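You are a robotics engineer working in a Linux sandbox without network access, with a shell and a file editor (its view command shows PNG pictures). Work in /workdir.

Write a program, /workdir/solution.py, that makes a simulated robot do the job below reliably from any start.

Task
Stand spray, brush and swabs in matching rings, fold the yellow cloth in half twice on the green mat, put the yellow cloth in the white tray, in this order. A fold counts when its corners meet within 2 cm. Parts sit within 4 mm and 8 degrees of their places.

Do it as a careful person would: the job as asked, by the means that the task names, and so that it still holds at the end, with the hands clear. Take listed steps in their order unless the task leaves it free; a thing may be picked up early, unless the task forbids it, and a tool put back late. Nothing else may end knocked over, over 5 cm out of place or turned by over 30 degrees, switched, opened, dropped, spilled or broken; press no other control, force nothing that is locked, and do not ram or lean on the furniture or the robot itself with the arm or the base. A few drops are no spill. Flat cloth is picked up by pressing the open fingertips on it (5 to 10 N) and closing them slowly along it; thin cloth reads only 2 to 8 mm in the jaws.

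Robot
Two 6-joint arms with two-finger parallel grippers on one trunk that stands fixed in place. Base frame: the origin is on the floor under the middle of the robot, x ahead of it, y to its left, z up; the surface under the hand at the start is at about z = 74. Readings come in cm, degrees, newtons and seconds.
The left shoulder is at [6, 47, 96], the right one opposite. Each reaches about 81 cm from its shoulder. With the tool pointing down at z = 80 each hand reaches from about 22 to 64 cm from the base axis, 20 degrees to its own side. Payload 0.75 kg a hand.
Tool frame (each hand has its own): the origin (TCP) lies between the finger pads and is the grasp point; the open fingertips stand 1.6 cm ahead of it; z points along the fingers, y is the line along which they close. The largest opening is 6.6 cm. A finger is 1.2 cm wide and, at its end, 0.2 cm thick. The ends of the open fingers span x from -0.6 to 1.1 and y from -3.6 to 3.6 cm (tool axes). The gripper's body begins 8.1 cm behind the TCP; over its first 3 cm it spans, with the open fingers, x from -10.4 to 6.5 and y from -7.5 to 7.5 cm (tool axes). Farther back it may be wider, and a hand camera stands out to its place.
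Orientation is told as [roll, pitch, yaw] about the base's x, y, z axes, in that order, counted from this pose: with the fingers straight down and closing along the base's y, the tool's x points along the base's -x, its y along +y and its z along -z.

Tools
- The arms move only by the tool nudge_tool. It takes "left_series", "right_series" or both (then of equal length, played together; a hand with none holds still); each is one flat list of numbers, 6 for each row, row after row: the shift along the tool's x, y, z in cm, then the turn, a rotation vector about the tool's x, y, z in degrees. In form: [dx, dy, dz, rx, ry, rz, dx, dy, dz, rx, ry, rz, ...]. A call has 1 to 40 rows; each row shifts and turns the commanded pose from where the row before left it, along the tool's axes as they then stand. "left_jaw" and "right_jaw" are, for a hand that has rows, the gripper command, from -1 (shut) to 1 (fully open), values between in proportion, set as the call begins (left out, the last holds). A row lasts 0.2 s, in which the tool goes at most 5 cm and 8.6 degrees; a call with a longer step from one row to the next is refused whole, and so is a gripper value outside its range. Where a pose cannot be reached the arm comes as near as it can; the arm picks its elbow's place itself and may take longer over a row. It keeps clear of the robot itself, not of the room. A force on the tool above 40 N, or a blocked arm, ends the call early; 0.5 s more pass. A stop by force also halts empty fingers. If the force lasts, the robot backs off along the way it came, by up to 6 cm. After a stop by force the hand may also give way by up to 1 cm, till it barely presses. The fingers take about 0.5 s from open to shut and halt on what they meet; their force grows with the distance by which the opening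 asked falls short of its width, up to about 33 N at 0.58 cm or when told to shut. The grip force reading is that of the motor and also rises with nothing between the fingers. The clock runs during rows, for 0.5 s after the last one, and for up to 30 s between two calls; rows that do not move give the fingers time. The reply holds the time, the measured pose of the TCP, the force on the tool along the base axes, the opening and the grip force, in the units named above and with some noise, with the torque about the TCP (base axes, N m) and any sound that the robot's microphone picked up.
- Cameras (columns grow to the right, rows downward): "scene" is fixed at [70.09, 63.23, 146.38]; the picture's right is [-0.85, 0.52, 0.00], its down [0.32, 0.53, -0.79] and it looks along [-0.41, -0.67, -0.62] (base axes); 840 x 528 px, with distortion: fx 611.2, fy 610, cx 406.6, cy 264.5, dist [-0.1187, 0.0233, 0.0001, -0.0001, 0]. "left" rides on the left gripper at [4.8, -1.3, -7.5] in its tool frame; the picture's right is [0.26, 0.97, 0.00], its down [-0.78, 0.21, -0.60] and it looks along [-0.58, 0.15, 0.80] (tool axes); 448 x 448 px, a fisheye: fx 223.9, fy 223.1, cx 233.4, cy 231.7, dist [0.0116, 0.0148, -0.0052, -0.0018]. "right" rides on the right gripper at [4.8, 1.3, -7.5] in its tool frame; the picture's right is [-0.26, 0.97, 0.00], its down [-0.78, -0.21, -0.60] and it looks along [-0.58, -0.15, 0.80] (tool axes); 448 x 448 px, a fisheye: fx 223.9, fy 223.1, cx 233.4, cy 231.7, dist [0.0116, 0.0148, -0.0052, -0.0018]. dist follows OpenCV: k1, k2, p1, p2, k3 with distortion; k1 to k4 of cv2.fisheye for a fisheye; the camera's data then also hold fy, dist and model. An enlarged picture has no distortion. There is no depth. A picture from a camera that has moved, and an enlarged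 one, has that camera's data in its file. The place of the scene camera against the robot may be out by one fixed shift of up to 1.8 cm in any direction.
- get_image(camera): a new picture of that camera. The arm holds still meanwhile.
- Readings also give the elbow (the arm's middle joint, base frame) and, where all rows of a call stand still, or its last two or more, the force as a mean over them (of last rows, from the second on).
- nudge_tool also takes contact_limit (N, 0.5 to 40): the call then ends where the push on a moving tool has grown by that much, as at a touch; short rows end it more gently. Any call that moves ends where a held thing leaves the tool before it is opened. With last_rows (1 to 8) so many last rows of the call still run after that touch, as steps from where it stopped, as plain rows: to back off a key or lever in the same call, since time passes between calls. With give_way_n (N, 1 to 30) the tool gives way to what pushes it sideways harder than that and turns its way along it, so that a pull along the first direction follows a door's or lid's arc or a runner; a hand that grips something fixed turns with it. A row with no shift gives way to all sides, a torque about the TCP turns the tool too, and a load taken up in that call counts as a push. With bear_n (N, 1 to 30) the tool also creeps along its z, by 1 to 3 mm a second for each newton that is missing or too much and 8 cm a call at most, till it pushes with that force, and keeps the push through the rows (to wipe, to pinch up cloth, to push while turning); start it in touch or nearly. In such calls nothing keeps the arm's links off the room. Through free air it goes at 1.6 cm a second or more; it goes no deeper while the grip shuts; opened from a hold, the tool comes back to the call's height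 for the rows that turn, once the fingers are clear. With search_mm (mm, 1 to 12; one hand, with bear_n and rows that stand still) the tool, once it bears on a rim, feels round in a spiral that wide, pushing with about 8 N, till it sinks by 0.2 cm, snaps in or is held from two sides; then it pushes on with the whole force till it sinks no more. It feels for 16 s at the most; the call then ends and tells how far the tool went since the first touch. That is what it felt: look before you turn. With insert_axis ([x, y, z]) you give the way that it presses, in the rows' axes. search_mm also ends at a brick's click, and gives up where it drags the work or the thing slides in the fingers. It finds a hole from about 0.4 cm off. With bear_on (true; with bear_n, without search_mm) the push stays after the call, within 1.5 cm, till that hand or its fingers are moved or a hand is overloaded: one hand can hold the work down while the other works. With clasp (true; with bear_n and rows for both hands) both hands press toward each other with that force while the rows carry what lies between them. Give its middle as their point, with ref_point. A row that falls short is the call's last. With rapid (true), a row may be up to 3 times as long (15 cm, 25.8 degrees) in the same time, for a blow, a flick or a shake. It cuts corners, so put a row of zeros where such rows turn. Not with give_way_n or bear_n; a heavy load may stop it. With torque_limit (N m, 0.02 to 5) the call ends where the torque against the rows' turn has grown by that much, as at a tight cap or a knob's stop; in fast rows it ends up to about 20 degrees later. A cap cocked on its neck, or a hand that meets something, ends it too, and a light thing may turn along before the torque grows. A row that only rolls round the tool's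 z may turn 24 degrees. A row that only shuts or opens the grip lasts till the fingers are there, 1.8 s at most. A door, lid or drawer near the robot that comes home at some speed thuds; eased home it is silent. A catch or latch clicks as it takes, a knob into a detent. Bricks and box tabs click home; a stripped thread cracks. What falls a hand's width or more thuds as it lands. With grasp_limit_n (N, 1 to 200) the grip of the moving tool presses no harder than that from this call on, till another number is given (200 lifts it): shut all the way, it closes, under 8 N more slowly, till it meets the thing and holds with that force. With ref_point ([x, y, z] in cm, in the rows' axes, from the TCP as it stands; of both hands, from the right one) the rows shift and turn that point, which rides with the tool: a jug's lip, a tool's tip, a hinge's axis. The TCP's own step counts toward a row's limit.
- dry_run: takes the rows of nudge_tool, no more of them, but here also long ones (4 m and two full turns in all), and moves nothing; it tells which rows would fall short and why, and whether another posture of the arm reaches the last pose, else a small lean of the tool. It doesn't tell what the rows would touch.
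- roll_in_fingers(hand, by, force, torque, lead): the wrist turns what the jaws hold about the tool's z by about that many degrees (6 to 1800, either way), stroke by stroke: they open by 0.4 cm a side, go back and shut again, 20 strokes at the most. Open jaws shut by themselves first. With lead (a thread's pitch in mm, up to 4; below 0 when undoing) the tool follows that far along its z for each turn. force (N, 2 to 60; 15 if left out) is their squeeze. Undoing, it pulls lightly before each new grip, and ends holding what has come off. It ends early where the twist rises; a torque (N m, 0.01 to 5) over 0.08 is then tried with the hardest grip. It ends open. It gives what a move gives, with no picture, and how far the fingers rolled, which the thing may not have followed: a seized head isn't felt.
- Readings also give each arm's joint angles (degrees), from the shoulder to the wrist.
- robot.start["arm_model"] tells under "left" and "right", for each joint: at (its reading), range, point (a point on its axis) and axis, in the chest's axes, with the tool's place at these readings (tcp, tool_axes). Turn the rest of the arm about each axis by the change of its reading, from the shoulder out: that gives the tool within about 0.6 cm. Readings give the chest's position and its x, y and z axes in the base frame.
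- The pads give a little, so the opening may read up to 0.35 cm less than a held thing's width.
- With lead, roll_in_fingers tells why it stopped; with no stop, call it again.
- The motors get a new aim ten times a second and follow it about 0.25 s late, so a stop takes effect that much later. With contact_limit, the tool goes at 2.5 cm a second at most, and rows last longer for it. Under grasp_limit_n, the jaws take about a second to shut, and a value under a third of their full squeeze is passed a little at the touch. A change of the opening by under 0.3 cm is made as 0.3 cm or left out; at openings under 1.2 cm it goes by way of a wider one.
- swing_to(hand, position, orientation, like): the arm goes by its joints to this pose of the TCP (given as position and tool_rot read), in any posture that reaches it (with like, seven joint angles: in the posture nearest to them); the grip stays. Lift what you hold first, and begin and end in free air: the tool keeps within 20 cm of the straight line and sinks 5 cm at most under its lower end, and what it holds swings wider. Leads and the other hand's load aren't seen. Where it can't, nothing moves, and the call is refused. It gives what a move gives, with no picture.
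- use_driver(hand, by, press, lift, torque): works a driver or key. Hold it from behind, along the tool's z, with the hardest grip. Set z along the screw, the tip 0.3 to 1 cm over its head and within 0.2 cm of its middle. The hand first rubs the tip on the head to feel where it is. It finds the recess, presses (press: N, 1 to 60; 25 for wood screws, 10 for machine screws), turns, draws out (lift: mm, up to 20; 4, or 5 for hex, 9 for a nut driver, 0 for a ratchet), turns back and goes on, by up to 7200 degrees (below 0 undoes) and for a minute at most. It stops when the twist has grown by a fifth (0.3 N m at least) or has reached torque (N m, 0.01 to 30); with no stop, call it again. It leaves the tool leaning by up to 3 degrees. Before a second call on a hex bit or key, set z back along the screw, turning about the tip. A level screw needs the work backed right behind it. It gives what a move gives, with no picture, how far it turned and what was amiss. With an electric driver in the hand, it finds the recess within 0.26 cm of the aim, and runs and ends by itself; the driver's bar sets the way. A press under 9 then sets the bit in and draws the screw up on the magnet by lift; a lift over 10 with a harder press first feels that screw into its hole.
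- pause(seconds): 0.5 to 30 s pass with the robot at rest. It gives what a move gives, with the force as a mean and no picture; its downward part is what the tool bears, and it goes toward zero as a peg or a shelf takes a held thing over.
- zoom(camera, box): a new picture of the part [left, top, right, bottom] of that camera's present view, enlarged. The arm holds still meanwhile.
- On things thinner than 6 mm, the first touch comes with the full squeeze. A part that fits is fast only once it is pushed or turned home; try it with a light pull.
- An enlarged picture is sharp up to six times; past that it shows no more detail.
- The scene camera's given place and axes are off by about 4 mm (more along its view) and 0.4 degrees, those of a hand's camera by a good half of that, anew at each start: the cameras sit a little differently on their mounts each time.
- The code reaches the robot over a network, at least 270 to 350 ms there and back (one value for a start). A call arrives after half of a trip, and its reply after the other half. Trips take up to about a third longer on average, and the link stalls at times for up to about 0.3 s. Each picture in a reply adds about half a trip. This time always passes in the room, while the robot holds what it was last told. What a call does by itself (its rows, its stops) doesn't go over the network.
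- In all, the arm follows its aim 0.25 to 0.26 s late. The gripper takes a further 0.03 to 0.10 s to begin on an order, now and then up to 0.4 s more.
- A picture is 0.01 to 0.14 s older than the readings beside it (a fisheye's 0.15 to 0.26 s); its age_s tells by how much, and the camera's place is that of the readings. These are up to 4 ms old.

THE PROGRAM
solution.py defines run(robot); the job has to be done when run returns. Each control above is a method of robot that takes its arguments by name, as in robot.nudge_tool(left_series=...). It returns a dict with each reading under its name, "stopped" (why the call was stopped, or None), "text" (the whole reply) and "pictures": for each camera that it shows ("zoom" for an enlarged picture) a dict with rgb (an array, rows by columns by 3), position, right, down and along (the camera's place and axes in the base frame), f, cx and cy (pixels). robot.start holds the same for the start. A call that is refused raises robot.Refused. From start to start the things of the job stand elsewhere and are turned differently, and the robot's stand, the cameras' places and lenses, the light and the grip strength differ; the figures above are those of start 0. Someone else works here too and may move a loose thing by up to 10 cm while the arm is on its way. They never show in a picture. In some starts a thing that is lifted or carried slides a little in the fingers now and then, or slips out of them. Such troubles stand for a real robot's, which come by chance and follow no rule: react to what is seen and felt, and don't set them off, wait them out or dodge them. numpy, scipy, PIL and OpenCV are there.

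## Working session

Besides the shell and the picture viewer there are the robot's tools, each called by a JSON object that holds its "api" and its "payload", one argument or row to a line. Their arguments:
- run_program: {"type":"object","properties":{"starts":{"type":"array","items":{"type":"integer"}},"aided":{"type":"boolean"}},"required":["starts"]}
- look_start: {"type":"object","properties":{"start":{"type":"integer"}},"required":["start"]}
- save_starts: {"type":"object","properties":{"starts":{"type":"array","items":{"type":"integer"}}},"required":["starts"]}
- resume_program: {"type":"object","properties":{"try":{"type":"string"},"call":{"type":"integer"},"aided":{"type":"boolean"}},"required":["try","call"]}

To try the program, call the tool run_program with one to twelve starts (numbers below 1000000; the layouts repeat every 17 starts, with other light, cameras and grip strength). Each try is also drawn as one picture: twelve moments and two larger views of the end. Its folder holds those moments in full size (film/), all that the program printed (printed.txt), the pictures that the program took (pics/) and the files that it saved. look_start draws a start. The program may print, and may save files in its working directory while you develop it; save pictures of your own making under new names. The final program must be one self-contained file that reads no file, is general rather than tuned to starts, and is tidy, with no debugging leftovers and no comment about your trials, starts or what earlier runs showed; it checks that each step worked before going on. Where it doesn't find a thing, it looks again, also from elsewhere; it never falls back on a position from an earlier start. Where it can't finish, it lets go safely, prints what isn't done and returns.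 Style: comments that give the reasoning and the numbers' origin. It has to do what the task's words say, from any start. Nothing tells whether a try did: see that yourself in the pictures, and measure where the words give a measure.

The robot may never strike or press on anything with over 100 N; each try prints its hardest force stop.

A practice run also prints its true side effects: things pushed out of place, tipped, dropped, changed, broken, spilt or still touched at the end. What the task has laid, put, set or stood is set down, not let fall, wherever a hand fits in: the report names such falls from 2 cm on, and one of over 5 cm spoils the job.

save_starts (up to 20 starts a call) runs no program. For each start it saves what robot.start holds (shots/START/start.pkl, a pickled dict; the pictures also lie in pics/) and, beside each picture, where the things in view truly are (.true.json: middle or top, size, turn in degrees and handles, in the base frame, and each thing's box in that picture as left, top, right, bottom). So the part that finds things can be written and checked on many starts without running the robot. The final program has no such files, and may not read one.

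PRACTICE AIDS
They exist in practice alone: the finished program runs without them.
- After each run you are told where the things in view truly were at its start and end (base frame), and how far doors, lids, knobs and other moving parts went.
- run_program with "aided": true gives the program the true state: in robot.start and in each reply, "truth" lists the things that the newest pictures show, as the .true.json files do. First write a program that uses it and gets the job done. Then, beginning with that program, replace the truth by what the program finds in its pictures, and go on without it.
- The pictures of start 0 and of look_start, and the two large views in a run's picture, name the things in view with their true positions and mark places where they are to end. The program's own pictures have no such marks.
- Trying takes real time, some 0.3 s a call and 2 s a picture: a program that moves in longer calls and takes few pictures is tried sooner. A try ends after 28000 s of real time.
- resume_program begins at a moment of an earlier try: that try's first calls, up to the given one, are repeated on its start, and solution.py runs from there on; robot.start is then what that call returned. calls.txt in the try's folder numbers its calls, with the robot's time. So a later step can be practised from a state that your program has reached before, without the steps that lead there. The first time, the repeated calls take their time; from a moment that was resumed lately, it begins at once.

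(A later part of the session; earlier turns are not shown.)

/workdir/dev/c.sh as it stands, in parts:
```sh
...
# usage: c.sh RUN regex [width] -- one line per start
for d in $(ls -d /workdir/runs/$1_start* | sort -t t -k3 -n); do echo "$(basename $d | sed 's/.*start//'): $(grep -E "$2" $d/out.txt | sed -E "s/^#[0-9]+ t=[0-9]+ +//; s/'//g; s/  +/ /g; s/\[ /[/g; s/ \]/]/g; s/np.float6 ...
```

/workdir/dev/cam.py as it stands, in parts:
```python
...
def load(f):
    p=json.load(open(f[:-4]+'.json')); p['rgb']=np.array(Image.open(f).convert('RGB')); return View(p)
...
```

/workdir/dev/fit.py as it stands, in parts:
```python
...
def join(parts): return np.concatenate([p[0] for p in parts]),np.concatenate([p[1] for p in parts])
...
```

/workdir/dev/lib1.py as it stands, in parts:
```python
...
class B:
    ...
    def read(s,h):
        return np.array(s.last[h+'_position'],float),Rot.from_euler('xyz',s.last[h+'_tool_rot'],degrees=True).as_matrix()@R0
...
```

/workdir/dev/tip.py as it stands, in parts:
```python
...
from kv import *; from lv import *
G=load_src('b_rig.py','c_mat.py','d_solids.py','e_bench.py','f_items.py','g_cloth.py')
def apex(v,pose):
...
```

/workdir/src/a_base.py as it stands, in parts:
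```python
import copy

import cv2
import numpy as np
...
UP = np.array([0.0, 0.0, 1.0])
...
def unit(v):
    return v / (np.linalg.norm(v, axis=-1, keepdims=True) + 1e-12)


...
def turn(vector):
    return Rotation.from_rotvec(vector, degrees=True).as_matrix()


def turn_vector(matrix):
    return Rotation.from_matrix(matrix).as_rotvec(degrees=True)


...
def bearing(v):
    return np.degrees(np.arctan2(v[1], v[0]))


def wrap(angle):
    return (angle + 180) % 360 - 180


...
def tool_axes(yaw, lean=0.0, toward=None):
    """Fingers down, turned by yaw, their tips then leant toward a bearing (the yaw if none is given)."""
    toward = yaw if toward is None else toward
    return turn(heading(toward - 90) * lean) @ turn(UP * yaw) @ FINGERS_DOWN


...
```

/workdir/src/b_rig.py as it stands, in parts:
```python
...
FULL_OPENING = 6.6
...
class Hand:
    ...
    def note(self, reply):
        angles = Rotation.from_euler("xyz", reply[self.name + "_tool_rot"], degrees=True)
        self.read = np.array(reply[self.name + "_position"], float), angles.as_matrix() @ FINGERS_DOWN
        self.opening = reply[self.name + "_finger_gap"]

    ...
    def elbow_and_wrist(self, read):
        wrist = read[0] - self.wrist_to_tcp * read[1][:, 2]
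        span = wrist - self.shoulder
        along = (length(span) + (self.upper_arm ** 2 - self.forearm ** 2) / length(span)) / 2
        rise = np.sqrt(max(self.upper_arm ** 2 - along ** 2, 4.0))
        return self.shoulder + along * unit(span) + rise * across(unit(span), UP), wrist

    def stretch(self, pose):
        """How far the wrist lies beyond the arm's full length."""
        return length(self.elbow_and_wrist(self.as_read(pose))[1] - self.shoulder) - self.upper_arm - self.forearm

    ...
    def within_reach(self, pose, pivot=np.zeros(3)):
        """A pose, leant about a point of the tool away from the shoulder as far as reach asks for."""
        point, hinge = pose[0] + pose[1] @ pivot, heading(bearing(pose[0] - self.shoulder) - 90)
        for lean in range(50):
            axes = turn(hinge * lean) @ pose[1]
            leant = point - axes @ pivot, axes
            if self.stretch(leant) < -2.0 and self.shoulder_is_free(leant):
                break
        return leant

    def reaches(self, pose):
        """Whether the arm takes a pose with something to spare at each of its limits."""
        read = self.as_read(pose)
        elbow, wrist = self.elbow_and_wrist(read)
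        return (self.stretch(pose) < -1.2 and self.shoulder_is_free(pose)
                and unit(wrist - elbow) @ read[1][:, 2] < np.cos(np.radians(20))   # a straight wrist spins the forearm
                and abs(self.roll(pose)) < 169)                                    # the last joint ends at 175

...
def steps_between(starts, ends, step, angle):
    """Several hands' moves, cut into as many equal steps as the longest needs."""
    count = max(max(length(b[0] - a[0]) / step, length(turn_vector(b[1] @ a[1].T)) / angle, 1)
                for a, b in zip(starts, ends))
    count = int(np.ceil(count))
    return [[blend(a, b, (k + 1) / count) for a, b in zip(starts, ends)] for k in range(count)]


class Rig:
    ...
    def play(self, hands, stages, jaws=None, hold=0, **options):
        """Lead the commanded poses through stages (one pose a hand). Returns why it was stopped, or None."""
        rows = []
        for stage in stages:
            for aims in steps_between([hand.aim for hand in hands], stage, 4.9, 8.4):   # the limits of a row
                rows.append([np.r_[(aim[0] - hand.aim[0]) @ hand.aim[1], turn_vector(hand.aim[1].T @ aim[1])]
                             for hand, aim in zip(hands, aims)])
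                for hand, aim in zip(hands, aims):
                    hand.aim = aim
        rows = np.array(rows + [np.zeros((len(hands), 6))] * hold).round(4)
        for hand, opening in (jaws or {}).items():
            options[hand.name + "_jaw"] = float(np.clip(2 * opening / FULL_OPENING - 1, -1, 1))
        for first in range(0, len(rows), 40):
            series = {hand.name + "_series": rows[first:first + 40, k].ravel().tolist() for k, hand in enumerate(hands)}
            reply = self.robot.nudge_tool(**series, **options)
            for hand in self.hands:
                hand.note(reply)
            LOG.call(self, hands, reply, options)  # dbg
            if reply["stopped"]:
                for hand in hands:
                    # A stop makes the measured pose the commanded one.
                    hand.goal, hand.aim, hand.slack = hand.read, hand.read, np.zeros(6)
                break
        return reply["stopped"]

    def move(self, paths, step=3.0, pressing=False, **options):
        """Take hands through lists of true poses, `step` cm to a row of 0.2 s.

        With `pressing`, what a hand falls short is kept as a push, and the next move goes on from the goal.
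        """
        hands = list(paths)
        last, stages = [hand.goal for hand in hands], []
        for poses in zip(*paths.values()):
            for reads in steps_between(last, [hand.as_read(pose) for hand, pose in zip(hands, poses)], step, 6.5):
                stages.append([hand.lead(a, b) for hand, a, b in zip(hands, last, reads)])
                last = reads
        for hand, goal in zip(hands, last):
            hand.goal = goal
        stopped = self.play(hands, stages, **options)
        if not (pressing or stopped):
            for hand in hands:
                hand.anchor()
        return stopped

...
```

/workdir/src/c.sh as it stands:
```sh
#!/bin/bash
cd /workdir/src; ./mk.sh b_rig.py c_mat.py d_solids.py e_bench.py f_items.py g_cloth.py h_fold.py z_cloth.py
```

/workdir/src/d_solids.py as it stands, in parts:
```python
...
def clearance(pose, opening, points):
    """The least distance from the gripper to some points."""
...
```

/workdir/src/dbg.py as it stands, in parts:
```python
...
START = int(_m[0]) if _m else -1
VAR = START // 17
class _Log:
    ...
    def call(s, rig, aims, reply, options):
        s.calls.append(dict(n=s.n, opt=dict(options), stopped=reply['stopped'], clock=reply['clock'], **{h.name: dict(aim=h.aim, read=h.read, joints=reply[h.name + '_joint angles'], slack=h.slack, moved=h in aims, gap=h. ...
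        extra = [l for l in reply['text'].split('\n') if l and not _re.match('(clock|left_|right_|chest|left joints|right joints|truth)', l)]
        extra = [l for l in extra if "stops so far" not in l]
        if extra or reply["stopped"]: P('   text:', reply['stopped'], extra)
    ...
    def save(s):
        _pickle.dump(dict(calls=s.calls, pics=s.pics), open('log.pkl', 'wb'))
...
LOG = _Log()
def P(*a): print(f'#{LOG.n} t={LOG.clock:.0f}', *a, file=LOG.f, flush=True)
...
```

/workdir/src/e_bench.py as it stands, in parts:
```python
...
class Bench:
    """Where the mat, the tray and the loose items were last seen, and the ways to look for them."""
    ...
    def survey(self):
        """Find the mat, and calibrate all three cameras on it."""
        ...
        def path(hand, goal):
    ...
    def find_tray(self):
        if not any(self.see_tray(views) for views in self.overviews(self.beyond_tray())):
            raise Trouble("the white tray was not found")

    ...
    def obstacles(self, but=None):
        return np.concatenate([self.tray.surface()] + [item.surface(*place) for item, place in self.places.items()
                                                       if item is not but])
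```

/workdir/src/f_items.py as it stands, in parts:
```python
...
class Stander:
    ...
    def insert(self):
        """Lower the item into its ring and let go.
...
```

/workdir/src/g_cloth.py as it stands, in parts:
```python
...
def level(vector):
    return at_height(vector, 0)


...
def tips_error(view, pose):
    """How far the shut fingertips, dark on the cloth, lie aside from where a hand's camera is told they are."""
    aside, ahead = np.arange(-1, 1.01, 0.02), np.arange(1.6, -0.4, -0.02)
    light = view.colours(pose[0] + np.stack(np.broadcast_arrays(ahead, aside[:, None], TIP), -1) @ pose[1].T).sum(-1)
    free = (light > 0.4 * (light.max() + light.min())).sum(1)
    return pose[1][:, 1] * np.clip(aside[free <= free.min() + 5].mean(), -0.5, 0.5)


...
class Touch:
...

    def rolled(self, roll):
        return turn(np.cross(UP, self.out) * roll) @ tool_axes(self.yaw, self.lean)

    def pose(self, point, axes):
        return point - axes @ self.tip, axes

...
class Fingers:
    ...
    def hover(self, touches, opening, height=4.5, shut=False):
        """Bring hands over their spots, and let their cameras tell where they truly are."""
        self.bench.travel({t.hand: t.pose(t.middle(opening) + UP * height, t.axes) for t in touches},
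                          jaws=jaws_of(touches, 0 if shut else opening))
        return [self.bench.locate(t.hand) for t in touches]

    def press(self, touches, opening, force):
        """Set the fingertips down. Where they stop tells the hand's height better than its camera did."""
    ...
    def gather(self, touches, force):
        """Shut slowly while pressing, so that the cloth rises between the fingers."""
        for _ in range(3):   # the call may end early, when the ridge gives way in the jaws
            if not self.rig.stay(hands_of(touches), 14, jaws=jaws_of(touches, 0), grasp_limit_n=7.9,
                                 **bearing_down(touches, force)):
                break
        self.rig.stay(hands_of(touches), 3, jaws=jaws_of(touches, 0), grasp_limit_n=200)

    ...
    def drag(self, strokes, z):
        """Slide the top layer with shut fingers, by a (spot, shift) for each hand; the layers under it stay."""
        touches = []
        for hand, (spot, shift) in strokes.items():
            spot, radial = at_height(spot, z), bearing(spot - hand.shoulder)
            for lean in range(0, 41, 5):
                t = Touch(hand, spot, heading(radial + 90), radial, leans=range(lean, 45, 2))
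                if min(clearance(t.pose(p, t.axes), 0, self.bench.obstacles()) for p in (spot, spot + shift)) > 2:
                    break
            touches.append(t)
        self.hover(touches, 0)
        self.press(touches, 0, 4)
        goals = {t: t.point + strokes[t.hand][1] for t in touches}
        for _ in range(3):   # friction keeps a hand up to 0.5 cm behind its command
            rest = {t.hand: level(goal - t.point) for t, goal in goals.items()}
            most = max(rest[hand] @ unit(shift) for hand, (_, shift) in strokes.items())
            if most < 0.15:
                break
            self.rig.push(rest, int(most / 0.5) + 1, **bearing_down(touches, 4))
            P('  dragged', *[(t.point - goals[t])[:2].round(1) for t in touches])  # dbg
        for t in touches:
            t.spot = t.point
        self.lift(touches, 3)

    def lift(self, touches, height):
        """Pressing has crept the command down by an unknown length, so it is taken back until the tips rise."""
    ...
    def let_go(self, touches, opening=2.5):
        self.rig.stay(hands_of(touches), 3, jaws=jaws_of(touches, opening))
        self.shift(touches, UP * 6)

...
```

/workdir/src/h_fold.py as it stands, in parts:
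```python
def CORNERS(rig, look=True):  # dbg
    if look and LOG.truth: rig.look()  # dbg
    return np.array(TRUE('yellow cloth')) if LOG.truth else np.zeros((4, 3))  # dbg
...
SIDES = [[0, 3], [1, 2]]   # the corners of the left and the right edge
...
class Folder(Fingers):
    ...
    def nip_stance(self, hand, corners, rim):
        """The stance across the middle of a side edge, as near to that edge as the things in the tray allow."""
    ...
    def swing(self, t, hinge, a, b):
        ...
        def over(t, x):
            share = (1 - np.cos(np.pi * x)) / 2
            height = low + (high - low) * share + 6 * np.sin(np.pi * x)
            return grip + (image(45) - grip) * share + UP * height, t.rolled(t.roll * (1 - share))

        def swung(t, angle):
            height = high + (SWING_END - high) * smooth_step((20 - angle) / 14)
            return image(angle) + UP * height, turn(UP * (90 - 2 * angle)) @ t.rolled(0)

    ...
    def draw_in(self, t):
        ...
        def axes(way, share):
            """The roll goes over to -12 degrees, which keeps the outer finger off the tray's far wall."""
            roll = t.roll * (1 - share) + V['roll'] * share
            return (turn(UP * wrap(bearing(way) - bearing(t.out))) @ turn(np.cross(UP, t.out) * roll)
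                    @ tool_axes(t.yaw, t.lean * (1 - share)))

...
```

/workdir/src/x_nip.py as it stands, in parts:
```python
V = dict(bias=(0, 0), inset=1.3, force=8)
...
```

```bash
cd /workdir; for d in runs/050_start*; do echo ${d#*start} $(grep -E 'PINCHED|out of reach' $d/out.txt | head -3 | sed -E 's/ t=[0-9]+//; s/text.*can: //; s/\(row.*: //' | cut -c1-60 | tr '\n' '|'); done; python3 - <<'E'
import pickle,numpy as np,glob
np.set_printoptions(precision=1,suppress=True,linewidth=200)
for d in sorted(glob.glob('runs/050_start*')):
    T=open(d+'/out.txt').read()
    if 'out of reach' not in T: continue
    n=int([l for l in T.split('\n') if 'out of reach' in l][0].split()[0][1:])
    L=pickle.load(open(d+'/log.pkl','rb'))
    for c in L['calls']:
        if n-2<=c['n']<=n: print(d[-4:],c['n'],c['right']['read'][0],c['right']['read'][1][:,2].round(2).tolist(),c['right']['joints'])
E
python3 -c "
import pickle,glob
s=pickle.load(open(glob.glob('/workdir/shots/*/start.pkl')[0],'rb'))
print(s['arm_model']['right']['range'], s['arm_model']['right']['at'])"
```

```text
1012 #73 PINCHED -20 0.22 d 3.3|
1030 #90 PINCHED -16 0.25 d 2.4|
1048 #118 PINCHED -20 0.18 d 3.2|
850 #71 PINCHED -20 0.23 d 2.4|
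868 #92 PINCHED -18 0.28 d 3.3|
886 #71 PINCHED -18 0.26 d 1.9|
904 #73 PINCHED -22 0.23 d 3.1|#76 row 15 joint 2 at its end (1 is at the shoulder); sho|#79 row 2 joint 2 at its end (1 is at the shoulder); shor|
922 #88 row 13 the arm can't take that pose from this posture|#97 PINCHED 0 0.28 d 1.9|#99 row 3 the arm can't take that pose from this posture;|
940 #74 PINCHED -18 0.24 d 3.2|
958 #100 PINCHED -26 0.19 d 2.1|#103 row 13 joint 2 at its end (1 is at the shoulder); sh|#106 row 1 joint 2 at its end (1 is at the shoulder); sho|
976 #111 PINCHED -24 0.23 d 3.3|#114 row 14 joint 2 at its end (1 is at the shoulder); sh|#117 row 3 joint 2 at its end (1 is at the shoulder); sho|
994 #78 PINCHED -22 0.2 d 2.2|#81 row 14 joint 2 at its end (1 is at the shoulder); sho|#84 row 2 joint 2 at its end (1 is at the shoulder); shor|
t904 75 [42.2  2.3 78.8] [-0.19, 0.36, -0.91] [46.4, 61.4, 0.0, 44.4, 24.9, 67.8, 79.5]
t904 76 [37.9 15.2 78.6] [-0.0, 0.59, -0.81] [57.6, 70.5, 0.0, 30.3, 24.4, 50.5, 22.6]
t922 88 [ 31.8 -14.5  81.8] [0.35, 0.41, -0.84] [52.2, 15.4, 0.0, 129.9, -30.4, 2.6, 116.7]
t958 102 [42.9  2.5 78.7] [-0.2, 0.4, -0.89] [45.3, 62.7, 0.0, 42.5, 27.4, 68.3, 75.9]
t958 103 [39.9 12.8 78.2] [-0.08, 0.6, -0.8] [53.5, 70.1, 0.0, 32.2, 31.6, 53.4, 25.9]
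t976 113 [42.7  2.4 78.7] [-0.22, 0.37, -0.9] [45.6, 63.8, 0.0, 40.1, 26.1, 71.0, 84.7]
t976 114 [39.5 14.1 78.1] [-0.02, 0.61, -0.79] [55.3, 70.1, 0.0, 32.8, 28.8, 49.2, 26.3]
t994 80 [43.   3.3 79.2] [-0.16, 0.39, -0.91] [46.6, 62.6, 0.0, 41.3, 24.8, 67.5, 75.1]
t994 81 [38.2 14.8 78.6] [-0.02, 0.59, -0.81] [56.9, 70.3, 0.0, 30.9, 26.0, 51.0, 23.0]
[[-175.0, 175.0], [-104.0, 70.0], [0.0, 0.0], [2.0, 178.0], [-175.0, 175.0], [-105.0, 126.0], [-175.0, 175.0]] [-56.04, 2.46, 0.0, 92.22, -0.03, 87.56, -56.03]
```

```bash
cd /workdir; grep -c 'out of reach' runs/048_start*/out.txt runs/049_start*/out.txt | grep -v ':0'; cat dev/kv.py | head -30; python3 - <<'E'
import pickle,numpy as np,glob,sys
sys.path.insert(0,'dev')
np.set_printoptions(precision=1,suppress=True,linewidth=200)
src=open('src/a_base.py').read()+open('src/b_rig.py').read(); G={}; exec(src,G)
s=pickle.load(open(glob.glob('/workdir/shots/*/start.pkl')[0],'rb'))
h=G['Hand']('right',s); print(h.shoulder,h.upper_arm,h.forearm,h.wrist_to_tcp)
m=s['arm_model']['right']; print(np.array(m['point']).round(1).tolist()); print(np.array(m['axis']).round(2).tolist(), m['tcp'])
R=[]
for d in sorted(glob.glob('runs/050_start*')):
    L=pickle.load(open(d+'/log.pkl','rb'))
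    for c in L['calls']:
        r=c['right']
        e,w=h.elbow_and_wrist(r['read']); el=np.degrees(np.arcsin(G['unit'](e-h.shoulder)[2]))
        if r['joints'][1]>55: R.append((r['joints'][1],r['joints'][4],r['joints'][3],el+r['joints'][1],int(d.split('start')[1])))
R=np.array(R)
for st in np.unique(R[:,4]):
    q=R[R[:,4]==st]; print(int(st),'sum',q[:,3].min().round(1),q[:,3].max().round(1),'maxj2',q[:,0].max())
E
```

```text
runs/048_start100006/out.txt:4
import sys, pickle, glob, os, re
import numpy as np, cv2
def load_src(*names):
    g = {}
    src = ''.join(open('/workdir/src/' + n).read() + '\n' for n in ('a_base.py', 'dbg.py') + names)
    exec(compile(src, 'src', 'exec'), g); return g
def views_of(G, f):
    d = pickle.load(open(f, 'rb')); vs = []
    for w in d['views']:
        v = G['View'].__new__(G['View']); v.__dict__.update(w); v.smooth = cv2.GaussianBlur(v.rgb.astype(np.float32), (0, 0), 0.7); vs.append(v)
    return vs, d
def ortho(v, c, half, n, z):
    s = np.linspace(half, -half, n); X, Y = np.meshgrid(s, s, indexing='ij')
    P = np.dstack([c[0] + X, c[1] + Y, np.full_like(X, z)])
    return v.sample(v.rgb, v.project(P)).clip(0, 255).astype(np.uint8)
def mark(m, c, half, p, col):
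    n = m.shape[0]; cv2.circle(m, (int((half - (p[1] - c[1])) / 2 / half * n), int((half - (p[0] - c[0])) / 2 / half * n)), 2, col, -1)
def sheet(ims, cols, f='/tmp/m.png'):
    from PIL import Image
    h = max(m.shape[0] for m in ims); w = max(m.shape[1] for m in ims)
    out = np.zeros((h * ((len(ims) - 1) // cols + 1), w * cols, 3), np.uint8)
    for k, m in enumerate(ims): out[k // cols * h:k // cols * h + m.shape[0], k % cols * w:k % cols * w + m.shape[1]] = m
    Image.fromarray(out).save(f)
def runs(r): return sorted(glob.glob(f'/workdir/runs/{r}_start*'), key=lambda d: int(d.split('start')[-1]))
[  6. -47.  96.] 30.58757917848354 30.00444300432854 19.975104505358665
[[6.0, -47.0, -4.8], [6.0, -47.0, 0.0], [6.0, -47.0, 0.0], [10.0, -53.0, 29.7], [21.2, -69.5, 28.1], [26.8, -77.8, 27.3], [26.5, -77.5, 16.8]]
[[0.0, 0.0, 1.0], [0.83, 0.56, 0.0], [0.0, 0.0, 0.0], [0.83, 0.56, 0.0], [0.56, -0.83, -0.08], [0.83, 0.56, -0.0], [-0.02, 0.03, -1.0]] [26.31, -77.16, 7.31]
850 sum 78.8 79.2 maxj2 70.6
868 sum 78.8 79.0 maxj2 66.2
886 sum 78.9 79.0 maxj2 62.7
904 sum 78.8 79.2 maxj2 70.6
922 sum 78.9 79.1 maxj2 61.2
940 sum 78.9 79.0 maxj2 62.8
958 sum 78.8 79.1 maxj2 70.3
976 sum 78.9 79.1 maxj2 70.3
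994 sum 78.8 79.1 maxj2 70.4
1012 sum 78.8 79.1 maxj2 68.4
1030 sum 78.9 79.0 maxj2 65.0
1048 sum 78.9 79.0 maxj2 65.1grep: runs/049_start*/out.txt: No such file or directory
```

```bash
cd /workdir; grep -E 'out of reach' runs/048_start100006/out.txt | cut -c1-200; python3 - <<'E'
import pickle,numpy as np,glob,sys
np.set_printoptions(precision=2,suppress=True,linewidth=200)
src=open('src/a_base.py').read()+open('src/b_rig.py').read(); G={}; exec(src,G)
s=pickle.load(open(glob.glob('/workdir/shots/*/start.pkl')[0],'rb'))
h=G['Hand']('right',s)
L=pickle.load(open('runs/050_start904/log.pkl','rb'))
for c in L['calls']:
    r=c['right']
    if 68<=c['n']<=76: print(c['n'],r['read'][0],r['aim'][0]-r['read'][0],G['turn_vector'](r['aim'][1]@r['read'][1].T),'st',round(h.stretch(r['read']),1),round(h.stretch(r['aim']),1),r['F'],r['slack'])
E
grep -E '^#7[0-6] ' runs/050_start904/out.txt | cut -c1-150; grep -c . runs/050_start904/calls.txt
```

```text
#93 t=147    text: None ['right hand out of reach, approached as far as the arm can: row 7 (row 7: joint 2 at its end (1 is at the shoulder); short by 0.0 cm and 0.0 degrees)']
#95 t=155    text: None ['right hand out of reach, approached as far as the arm can: row 9 (row 9: joint 2 at its end (1 is at the shoulder); short by 0.0 cm and 0.0 degrees)']
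#102 t=168    text: None ['right hand out of reach, approached as far as the arm can: row 5 (row 5: joint 2 at its end (1 is at the shoulder); short by 0.0 cm and 0.0 degrees)']
#104 t=173    text: None ['right hand out of reach, approached as far as the arm can: row 9 (row 9: joint 2 at its end (1 is at the shoulder); short by 0.0 cm and 0.0 degrees)']
68 [31.18 -9.08 76.12] [ 0.28  0.04 -0.39] [-0.86  0.13  0.1 ] st -24.8 -24.4 [-6.5, -6.9, 11.0] [-0.14  1.05 -0.42  0.12  0.19 -0.12]
69 [31.38 -8.97 75.96] [ 0.29  0.09 -0.4 ] [-0.44  0.1   0.17] st -24.5 -24.1 [-6.8, -10.3, 14.7] [-0.14  1.05 -0.42  0.12  0.19 -0.12]
70 [31.76 -8.54 75.79] [ 0.14 -0.06 -0.41] [-0.76  0.3   0.1 ] st -24.0 -23.7 [-0.8, -0.3, 2.2] [-0.14  1.05 -0.42  0.12  0.19 -0.12]
71 [32.09 -8.3  76.  ] [ 0.02 -0.08 -0.6 ] [-0.6   0.2   0.23] st -23.6 -23.4 [-1.6, -2.7, 5.6] [-0.14  1.05 -0.42  0.12  0.19 -0.12]
72 [32.11 -8.29 75.99] [ 0.   -0.09 -0.59] [-0.6   0.2   0.23] st -23.6 -23.4 [-1.6, -3.2, 6.1] [-0.14  1.05 -0.42  0.12  0.19 -0.12]
73 [31.98 -8.44 76.85] [0.3  0.28 1.26] [ 0.99 -0.9   0.13] st -23.8 -23.8 [3.3, 4.3, -4.6] [-0.13 -1.05  0.42 -0.12  0.23  0.12]
75 [42.23  2.34 78.75] [ 0.21 -0.11 -0.57] [-0.17  0.47 -0.29] st -2.6 -2.4 [0.8, 1.3, 1.6] [-0.14  1.05  0.42  0.12 -0.23 -0.12]
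76 [37.92 15.15 78.58] [-4.89  3.17  0.89] [ -5.56 -12.93  17.57] st -0.9 0.7 [-5.1, -9.1, 1.6] [ 0.14  1.05 -0.42 -0.12  0.23 -0.12]
#73 t=123 PINCHED -22 0.23 d 3.1
#74 t=123 SHEAR (2.9, 2, 30, 5) [ 0.  -0.2] [ 0.  -0.1] [0.6 1.1]
#76 t=134    text: None ['right hand out of reach, approached as far as the arm can: row 15 (row 15: joint 2 at its end (1 is at the shoulder); short 
86
```

```bash
cd /workdir/src; python3 - <<'E'
import re
p='b_rig.py'; s=open(p).read()
old=s[s.index("        rows = []\n        for stage in stages:"):s.index("    def move(self, paths")]
new='''        aims = [[hand.aim for hand in hands]]
        for stage in stages:
            aims += steps_between(aims[-1], stage, 4.9, 8.4)   # the limits of a row
        aims += aims[-1:] * hold
        rows = np.array([[np.r_[(b[0] - a[0]) @ a[1], turn_vector(a[1].T @ b[1])] for a, b in zip(*pair)]
                         for pair in zip(aims, aims[1:])]).round(4)
        for hand, opening in (jaws or {}).items():
            options[hand.name + "_jaw"] = float(np.clip(2 * opening / FULL_OPENING - 1, -1, 1))
        for first in range(0, len(rows), 40):
            series = {hand.name + "_series": rows[first:first + 40, k].ravel().tolist() for k, hand in enumerate(hands)}
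            reply = self.robot.nudge_tool(**series, **options)
            for hand in self.hands:
                hand.note(reply)
            # A row that is out of reach is the call's last, and a stop makes the measured pose the commanded one.
            short = re.search(r"as far as the arm can: row (\\d+)", reply["text"])
            for hand, aim in zip(hands, aims[min(first + (int(short[1]) if short else 40), len(rows))]):
                hand.aim = aim
                if reply["stopped"]:
                    hand.goal, hand.aim, hand.slack = hand.read, hand.read, np.zeros(6)
            LOG.call(self, hands, reply, options)  # dbg
            if short or reply["stopped"]:
                break
        return reply["stopped"]

'''
s=s.replace(old,new).replace("for lean in range(50):","for lean in range(60):")
open(p,'w').write(s)
p='a_base.py'; s=open(p).read(); s=s.replace("import copy\n","import copy\nimport re\n"); open(p,'w').write(s)
p='g_cloth.py'; s=open(p).read()
s=s.replace('''                if min(clearance(t.pose(p, t.axes), 0, self.bench.obstacles()) for p in (spot, spot + shift)) > 2:
                    break''','''                if (hand.reaches(t.pose(spot + shift - UP * 4.5, t.axes)) and
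                        min(clearance(t.pose(p, t.axes), 0, self.bench.obstacles()) for p in (spot, spot + shift)) > 2):
                    break''')
s=s.replace('''    def rolled(self, roll):
        return turn(np.cross(UP, self.out) * roll) @ tool_axes(self.yaw, self.lean)
''','''    def rolled(self, roll, share=0.0):
        """The tool's axes at a roll, with a share of the lean taken out."""
        return turn(np.cross(UP, self.out) * roll) @ tool_axes(self.yaw, self.lean * (1 - share))
''')
open(p,'w').write(s)
p='h_fold.py'; s=open(p).read()
s=s.replace("t.rolled(t.roll * (1 - share))","t.rolled(t.roll * (1 - share), share)").replace("@ t.rolled(0)","@ t.rolled(0, 1)")
s=s.replace('''            roll = t.roll * (1 - share) + V['roll'] * share
            return (turn(UP * wrap(bearing(way) - bearing(t.out))) @ turn(np.cross(UP, t.out) * roll)
                    @ tool_axes(t.yaw, t.lean * (1 - share)))''','''            return turn(UP * wrap(bearing(way) - bearing(t.out))) @ t.rolled(t.roll * (1 - share) - 12 * share, share)''')
open(p,'w').write(s)
E
grep -h -B2 'out of reach' ../runs/048_start100006/out.txt | grep -v text | cut -c1-120; grep -h PINCHED ../runs/048_start*/out.txt | awk '{printf "%s ", $4}'; ./mk.sh b_rig.py c_mat.py d_solids.py e_bench.py f_items.py g_cloth.py h_fold.py x_nip.py
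```

```text
#91 t=140   stance left 1.3 28.8 0
#91 t=140   stance right 1.3 3.3 0
--
#93 t=147   touch right 0 [0.35 0.41 0.17] [-7.2, -7.1, 5.0]
--
#100 t=162 locate right [ 0.03 -0.03  0.22] [ 0.02  0.09 -0.04] 323
#100 t=162   stance right 1.3 3.8 0
#102 t=168   touch right 0 [ 0.3  -0.01 -0.27] [-0.5, -1.4, 4.8]
0 0 0 0 0 0 0 0 0 0 0 0 -4 0 0 30 0 0 0 0 0 0 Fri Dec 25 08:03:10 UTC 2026
```

{"api": "run_program", "payload": {
  "starts": [1054],
  "aided": true
}}

```text
start 1054: the program ran to its end; ended at 353 s after 196 calls; force stops 0; side effects: none; picture: runs/053_start1054/film.png
truly, at the start (base frame, cm): screen spray middle [61.4, -45.0, 79.6], turned 40.0 degrees; dust brush middle [69.0, -16.5, 78.2], turned 88.0 degrees; swab tube middle [67.9, -31.0, 78.0], turned -88.0 degrees; yellow cloth middle [46.0, 7.0, 74.3], its own corners [[27.6, 22.0, 74.3], [31.1, -10.2, 74.3], [63.3, -7.4, 74.3], [59.8, 24.8, 74.3]], 100% lying open; green mat top [47.3, 8.0, 74.2], turned 90.0 degrees; white tray top [39.1, -25.0, 74.4], turned 90.0 degrees; battery cell middle [42.8, -43.0, 75.5], turned 90.0 degrees; battery cell middle [46.8, -43.0, 75.5], turned -90.0 degrees; battery cell middle [38.8, -43.0, 75.5], turned 90.0 degrees; battery cell middle [50.8, -43.0, 75.5], turned -90.0 degrees; cell rest middle [44.8, -43.0, 74.5], turned -90.0 degrees; white tray middle [41.8, -25.0, 75.7], turned -90.0 degrees; battery cell middle [34.8, -43.0, 75.5], turned -90.0 degrees; battery cell middle [54.8, -43.0, 75.5], turned 90.0 degrees; lower battery shell middle [44.8, -64.0, 74.6], turned -90.0 degrees; upper battery shell middle [56.3, -64.0, 74.7], turned -90.0 degrees
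truly, at the end (base frame, cm): screen spray middle [61.4, -45.0, 79.6], turned 40.0 degrees; dust brush middle [69.0, -16.5, 78.2], turned 88.0 degrees; swab tube middle [67.9, -31.0, 78.0], turned -88.0 degrees; yellow cloth middle [45.7, 8.6, 74.5], its own corners [[30.5, 24.6, 74.3], [32.8, -7.7, 74.3], [60.6, -6.6, 74.3], [58.0, 25.6, 74.3]], 89% lying open; green mat top [47.3, 8.0, 74.2], turned 90.0 degrees; white tray top [39.1, -25.0, 74.4], turned 90.0 degrees; white tray middle [41.8, -25.0, 75.7], turned -90.0 degrees; port board middle [48.8, 58.8, 75.6], turned -90.0 degrees; battery cell middle [46.8, -43.0, 75.5], turned -90.0 degrees; battery cell middle [42.8, -43.0, 75.5], turned 90.0 degrees; battery cell middle [50.8, -43.0, 75.5], turned -90.0 degrees; cell rest middle [44.8, -43.0, 74.5], turned -90.0 degrees; battery cell middle [38.8, -43.0, 75.5], turned 90.0 degrees; battery cell middle [54.8, -43.0, 75.5], turned 90.0 degrees; loudspeaker middle [54.7, 58.8, 75.7], turned -90.0 degrees; battery cell middle [34.8, -43.0, 75.5], turned -90.0 degrees
```

```bash
cd /workdir; grep -E 'RES|LEN|Error|none|UNSEEN|dragged|text' runs/053_start1054/out.txt | sed 's/np.float64//g' | cut -c1-120
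```

```text
#12 t=13 LEN [(32.3), (32.3)]
#22 t=36 RES 0 l 3.75 -0.62 len 32.3 gap 0.22 odds 4.1 drawn [ 3.8 -1.1]
#24 t=36 RES 0 r 3.75 0.13 len 32.3 gap 0.26 odds -0.7 drawn [ 2.3 -1.5]
#31 t=50 LEN [(27.4), (28.5)]
#37 t=64   dragged [-0.5 -0.6] [-0.4  0.7]
#38 t=65   dragged [ 0.1 -0.1] [0.1 0.3]
#43 t=70 LEN [(29.3), (32.1)]
#48 t=83   dragged [0.7 0.1]
#49 t=84   dragged [0. 0.]
#54 t=89 LEN [(31.8), (31.4)]
#64 t=114 RES 1 l 4.4 -0.13 len 31.8 gap 0.22 odds 2.5 drawn [ 3.4 -3. ]
#66 t=114 RES 1 r 4.4 0.29 len 31.4 gap 0.22 odds -0.9 drawn [ 2.1 -1.1]
#73 t=127 LEN [(25.5), (28.1)]
#79 t=142   dragged [0.9 0. ] [ 1.1 -0. ]
#80 t=144   dragged [ 0.1 -0.1] [ 0.1 -0.1]
#85 t=149 LEN [(31.7), (32.0)]
#90 t=161   dragged [-0.4 -0.3]
#91 t=162   dragged [-0.  -0.2]
#96 t=166 LEN [(31.1), (32.0)]
#106 t=191 RES 2 l 3.75 -0.23 len 31.1 gap 0.22 odds 3.2 drawn [ 2.6 -0.8]
#108 t=191 RES 2 r 3.75 -0.52 len 32.0 gap 0.26 odds -0.7 drawn [ 1.5 -2. ]
#115 t=203 LEN [(27.8), (28.5)]
#121 t=218   dragged [-0.7 -0.6] [-0.4  0.7]
#122 t=219   dragged [ 0.  -0.2] [-0.2  0.5]
#127 t=225 LEN [(29.4), (29.4)]
#133 t=239   dragged [-0.6 -0.7] [-0.2  0.5]
#134 t=240   dragged [ 0.1 -0.2] [-0.1  0.5]
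#139 t=246 LEN [(26.5), (26.0)]
#143 t=257    text: None ['right hand out of reach, approached as far as the arm can: row 13 (row 13: joint 2 at its end
#144 t=259    text: None ['right hand out of reach, approached as far as the arm can: row 4 (row 4: joint 2 at its end (
#145 t=266    text: None ['right hand out of reach, approached as far as the arm can: row 8 (row 8: joint 2 at its end (
#149 t=269 RES 3 l 4.4 0.42 len 26.5 gap 0.22 odds 1.8 drawn [2. 0.]
#151 t=269 RES 3 r 4.4 0.36 len 26.0 gap 0.26 odds 0.1 drawn [1.9 0. ]
#158 t=282 LEN [(24.4), (24.2)]
#164 t=298   dragged [0.8 0.1] [ 1.2 -0.1]
#165 t=299   dragged [ 0. -0.] [ 0.1 -0.1]
#170 t=304 LEN [(32.2), (32.2)]
#175 t=316   dragged [-0.2 -0.2]
#176 t=317   dragged [ 0.  -0.2]
#181 t=321 LEN [(31.1), (32.2)]
#191 t=345 RES 4 l 3.75 -0.22 len 31.1 gap 0.22 odds 3.0 drawn [ 2.6 -0.8]
#193 t=345 RES 4 r 3.75 -0.37 len 32.2 gap 0.19 odds -0.8 drawn [ 2.  -2.3]
```

```bash
cd /workdir/src; cat > x_nip.py <<'E'
V = dict(bias=(0, 0), inset=1.3, force=8)
def run(robot):
    global NIP
    robot = LOG.wrap(robot)
    rng = np.random.default_rng(START)
    try:
        bench = Bench(robot); bench.survey(); bench.find_tray()
        F = Folder(bench); rig = bench.rig; hands = rig.hands
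        off = level(bench.mat.middle - np.array(LOG.truth['green mat_top']['top']))
        P('off', off)
        for n, k in enumerate((13, 9, 5)):
            NIP = (3.75, 4.4, 5.1)[(VAR + n) % 3]
            bias = rng.uniform(-0.75, 0.75, 2)
            C0 = CORNERS(rig) + off; a = unit(level(C0[2] + C0[3] - C0[0] - C0[1])); a = unit(np.cross(C0[3] - C0[2], UP))
            def stance(hand, side, b, err):
                node = C0[side[1]] - a * (k * 1.794 - b) - err
                return F.nip_stance(hand, np.array([node - a, node + a]), node + np.cross(UP, a) * hand.side * 0.1)
            views = F.hover([stance(h, s, b, 0) for h, s, b in zip(hands, SIDES, bias)], NIP, 7.0, shut=True)
            errs = [tips_error(v, h.pose) for v, h in zip(views, hands)]
            touches = [stance(h, s, b, e) for h, s, b, e in zip(hands, SIDES, bias, errs)]
            F.press(touches, NIP, V['force']); F.gather(touches, V['force']); F.lift(touches, 1.5)
            C = CORNERS(rig) + off
            for t, side, b, e in zip(touches, SIDES, bias, errs):
                P('RES', n, t.hand.name[0], NIP, round(b + t.miss, 2), 'gap', t.hand.opening, 'far', round((C[side[1]] - t.point - e) @ a - k * 1.794, 2), 'drawn', ((C - C0)[side] @ a).round(1), 'lean', t.lean)
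            F.let_go(touches)
    except Exception as e:
        import traceback; P('Error', traceback.format_exc()[-700:].replace('\n', ' '))
    finally:
        LOG.save()
E
cat > ../dev/nipres.py <<'E'
import glob,re,sys,numpy as np,collections
D=collections.defaultdict(list)
for r in sys.argv[1:]:
  for d in sorted(glob.glob(f'runs/{r}_start*')):
    T=open(d+'/out.txt').read()
    for m in re.finditer(r'RES (\d) (\w) (\S+) (\S+) gap (\S+) far (\S+) drawn \[([^\]]*)\]',T):
        D[m[3]].append((float(m[4]),m[2],int(m[1]),float(m[5]),float(m[6])))
for w in sorted(D):
    print('NIP',w,len(D[w]))
    print(' '.join(f"{x[0]}{x[1]}{x[2]}:{'EMPTY' if x[3]<0.12 else round(x[4],1)}{'' if x[3]<0.33 else '!'};" for x in sorted(D[w])))
E
./mk.sh b_rig.py c_mat.py d_solids.py e_bench.py f_items.py g_cloth.py h_fold.py x_nip.py
```

```text
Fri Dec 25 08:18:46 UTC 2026
```

{"api": "run_program", "payload": {
  "starts": [1072],
  "aided": true
}}

```text
start 1072: the program ran to its end; ended at 88 s after 45 calls; force stops 0; side effects: none; picture: runs/054_start1072/film.png
truly, at the start (base frame, cm): screen spray middle [67.2, -24.4, 79.6], turned -13.0 degrees; dust brush middle [61.3, -25.4, 78.2], turned -84.0 degrees; swab tube middle [62.6, -31.8, 78.0], turned 173.0 degrees; yellow cloth middle [46.0, 10.0, 74.3], its own corners [[29.6, 26.9, 74.3], [29.3, -5.4, 74.3], [61.6, -6.2, 74.3], [61.8, 26.1, 74.3]], 100% lying open; green mat top [47.3, 8.0, 74.2], turned 90.0 degrees; white tray top [39.1, -25.0, 74.4], turned 90.0 degrees; minus contact middle [35.6, -83.1, 75.5], turned -90.0 degrees; bridge contact middle [42.2, -83.1, 75.5], turned -90.0 degrees; contact rest middle [44.8, -85.5, 74.5], turned -90.0 degrees; lower battery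 shell middle [44.8, -64.0, 74.6], turned -90.0 degrees; upper battery shell middle [56.3, -64.0, 74.7], turned -90.0 degrees; white tray middle [41.8, -25.0, 75.7], turned -90.0 degrees; battery cell middle [34.8, -43.0, 75.5], turned -90.0 degrees; battery cell middle [38.8, -43.0, 75.5], turned 90.0 degrees
truly, at the end (base frame, cm): screen spray middle [67.2, -24.4, 79.6], turned -13.0 degrees; dust brush middle [61.3, -25.4, 78.2], turned -84.0 degrees; swab tube middle [62.6, -31.8, 78.0], turned 173.0 degrees; yellow cloth middle [44.9, 10.0, 74.6], its own corners [[30.7, 27.2, 74.3], [30.7, -5.2, 74.3], [55.9, -6.8, 74.3], [58.6, 25.4, 74.3]], 87% lying open; green mat top [47.3, 8.0, 74.2], turned 90.0 degrees; white tray top [39.1, -25.0, 74.4], turned 90.0 degrees; white tray middle [41.8, -25.0, 75.7], turned -90.0 degrees; battery cell middle [50.8, -43.0, 75.5], turned -90.0 degrees; battery cell middle [46.8, -43.0, 75.5], turned -90.0 degrees; battery cell middle [54.8, -43.0, 75.5], turned 90.0 degrees; module rest middle [53.3, 63.0, 74.7], turned -90.0 degrees; cell rest middle [44.8, -43.0, 74.5], turned -90.0 degrees; battery cell middle [42.8, -43.0, 75.5], turned 90.0 degrees; battery cell middle [38.8, -43.0, 75.5], turned 90.0 degrees; phone battery middle [48.7, 65.4, 75.7], turned -90.0 degrees; battery cell middle [34.8, -43.0, 75.5], turned -90.0 degrees
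```

```bash
cd /workdir; grep -E 'RES|off|Error|text' runs/054_start1072/out.txt | cut -c1-420
```

```text
#8 t=10 off [ 0.05 -0.18  0.  ]
#17 t=34    text: stopped in row 2 (left hand): the held thing left the tool; the commanded pose is now the measured one ['stopped in row 2 (left hand): the held thing left the tool; the commanded pose is now the measured one']
#18 t=34 RES 0 l 3.75 -0.01 gap 0.0 far -0.75 drawn [-0.2 -0.4] lean 0
#18 t=34 RES 0 r 3.75 0.49 gap 0.2 far -2.4 drawn [ 1.7 -1.6] lean 0
#30 t=59 RES 1 l 4.4 0.71 gap 0.27 far -2.96 drawn [ 1.3 -1.9] lean 0
#30 t=59 RES 1 r 4.4 0.17 gap 0.23 far -1.78 drawn [-0.3 -1.4] lean 0
#43 t=84 RES 2 l 5.1 0.24 gap 0.27 far -1.42 drawn [ 0. -1.] lean 0
#43 t=84 RES 2 r 5.1 0.2 gap 0.23 far -3.1 drawn [ 0.  -2.7] lean 2
```

```bash
cd /workdir/src; sed -i 's/F.lift(touches, 1.5)$/F.lift(touches, 1.5); F.shift(touches, -a * 2.5, hold=2)/; s/enumerate((13, 9, 5))/enumerate((15, 11, 7, 3))/; s/(VAR + n) % 3/(VAR + n) % 3/' x_nip.py; ./mk.sh b_rig.py c_mat.py d_solids.py e_bench.py f_items.py g_cloth.py h_fold.py x_nip.py
```

```text
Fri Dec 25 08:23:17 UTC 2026
```

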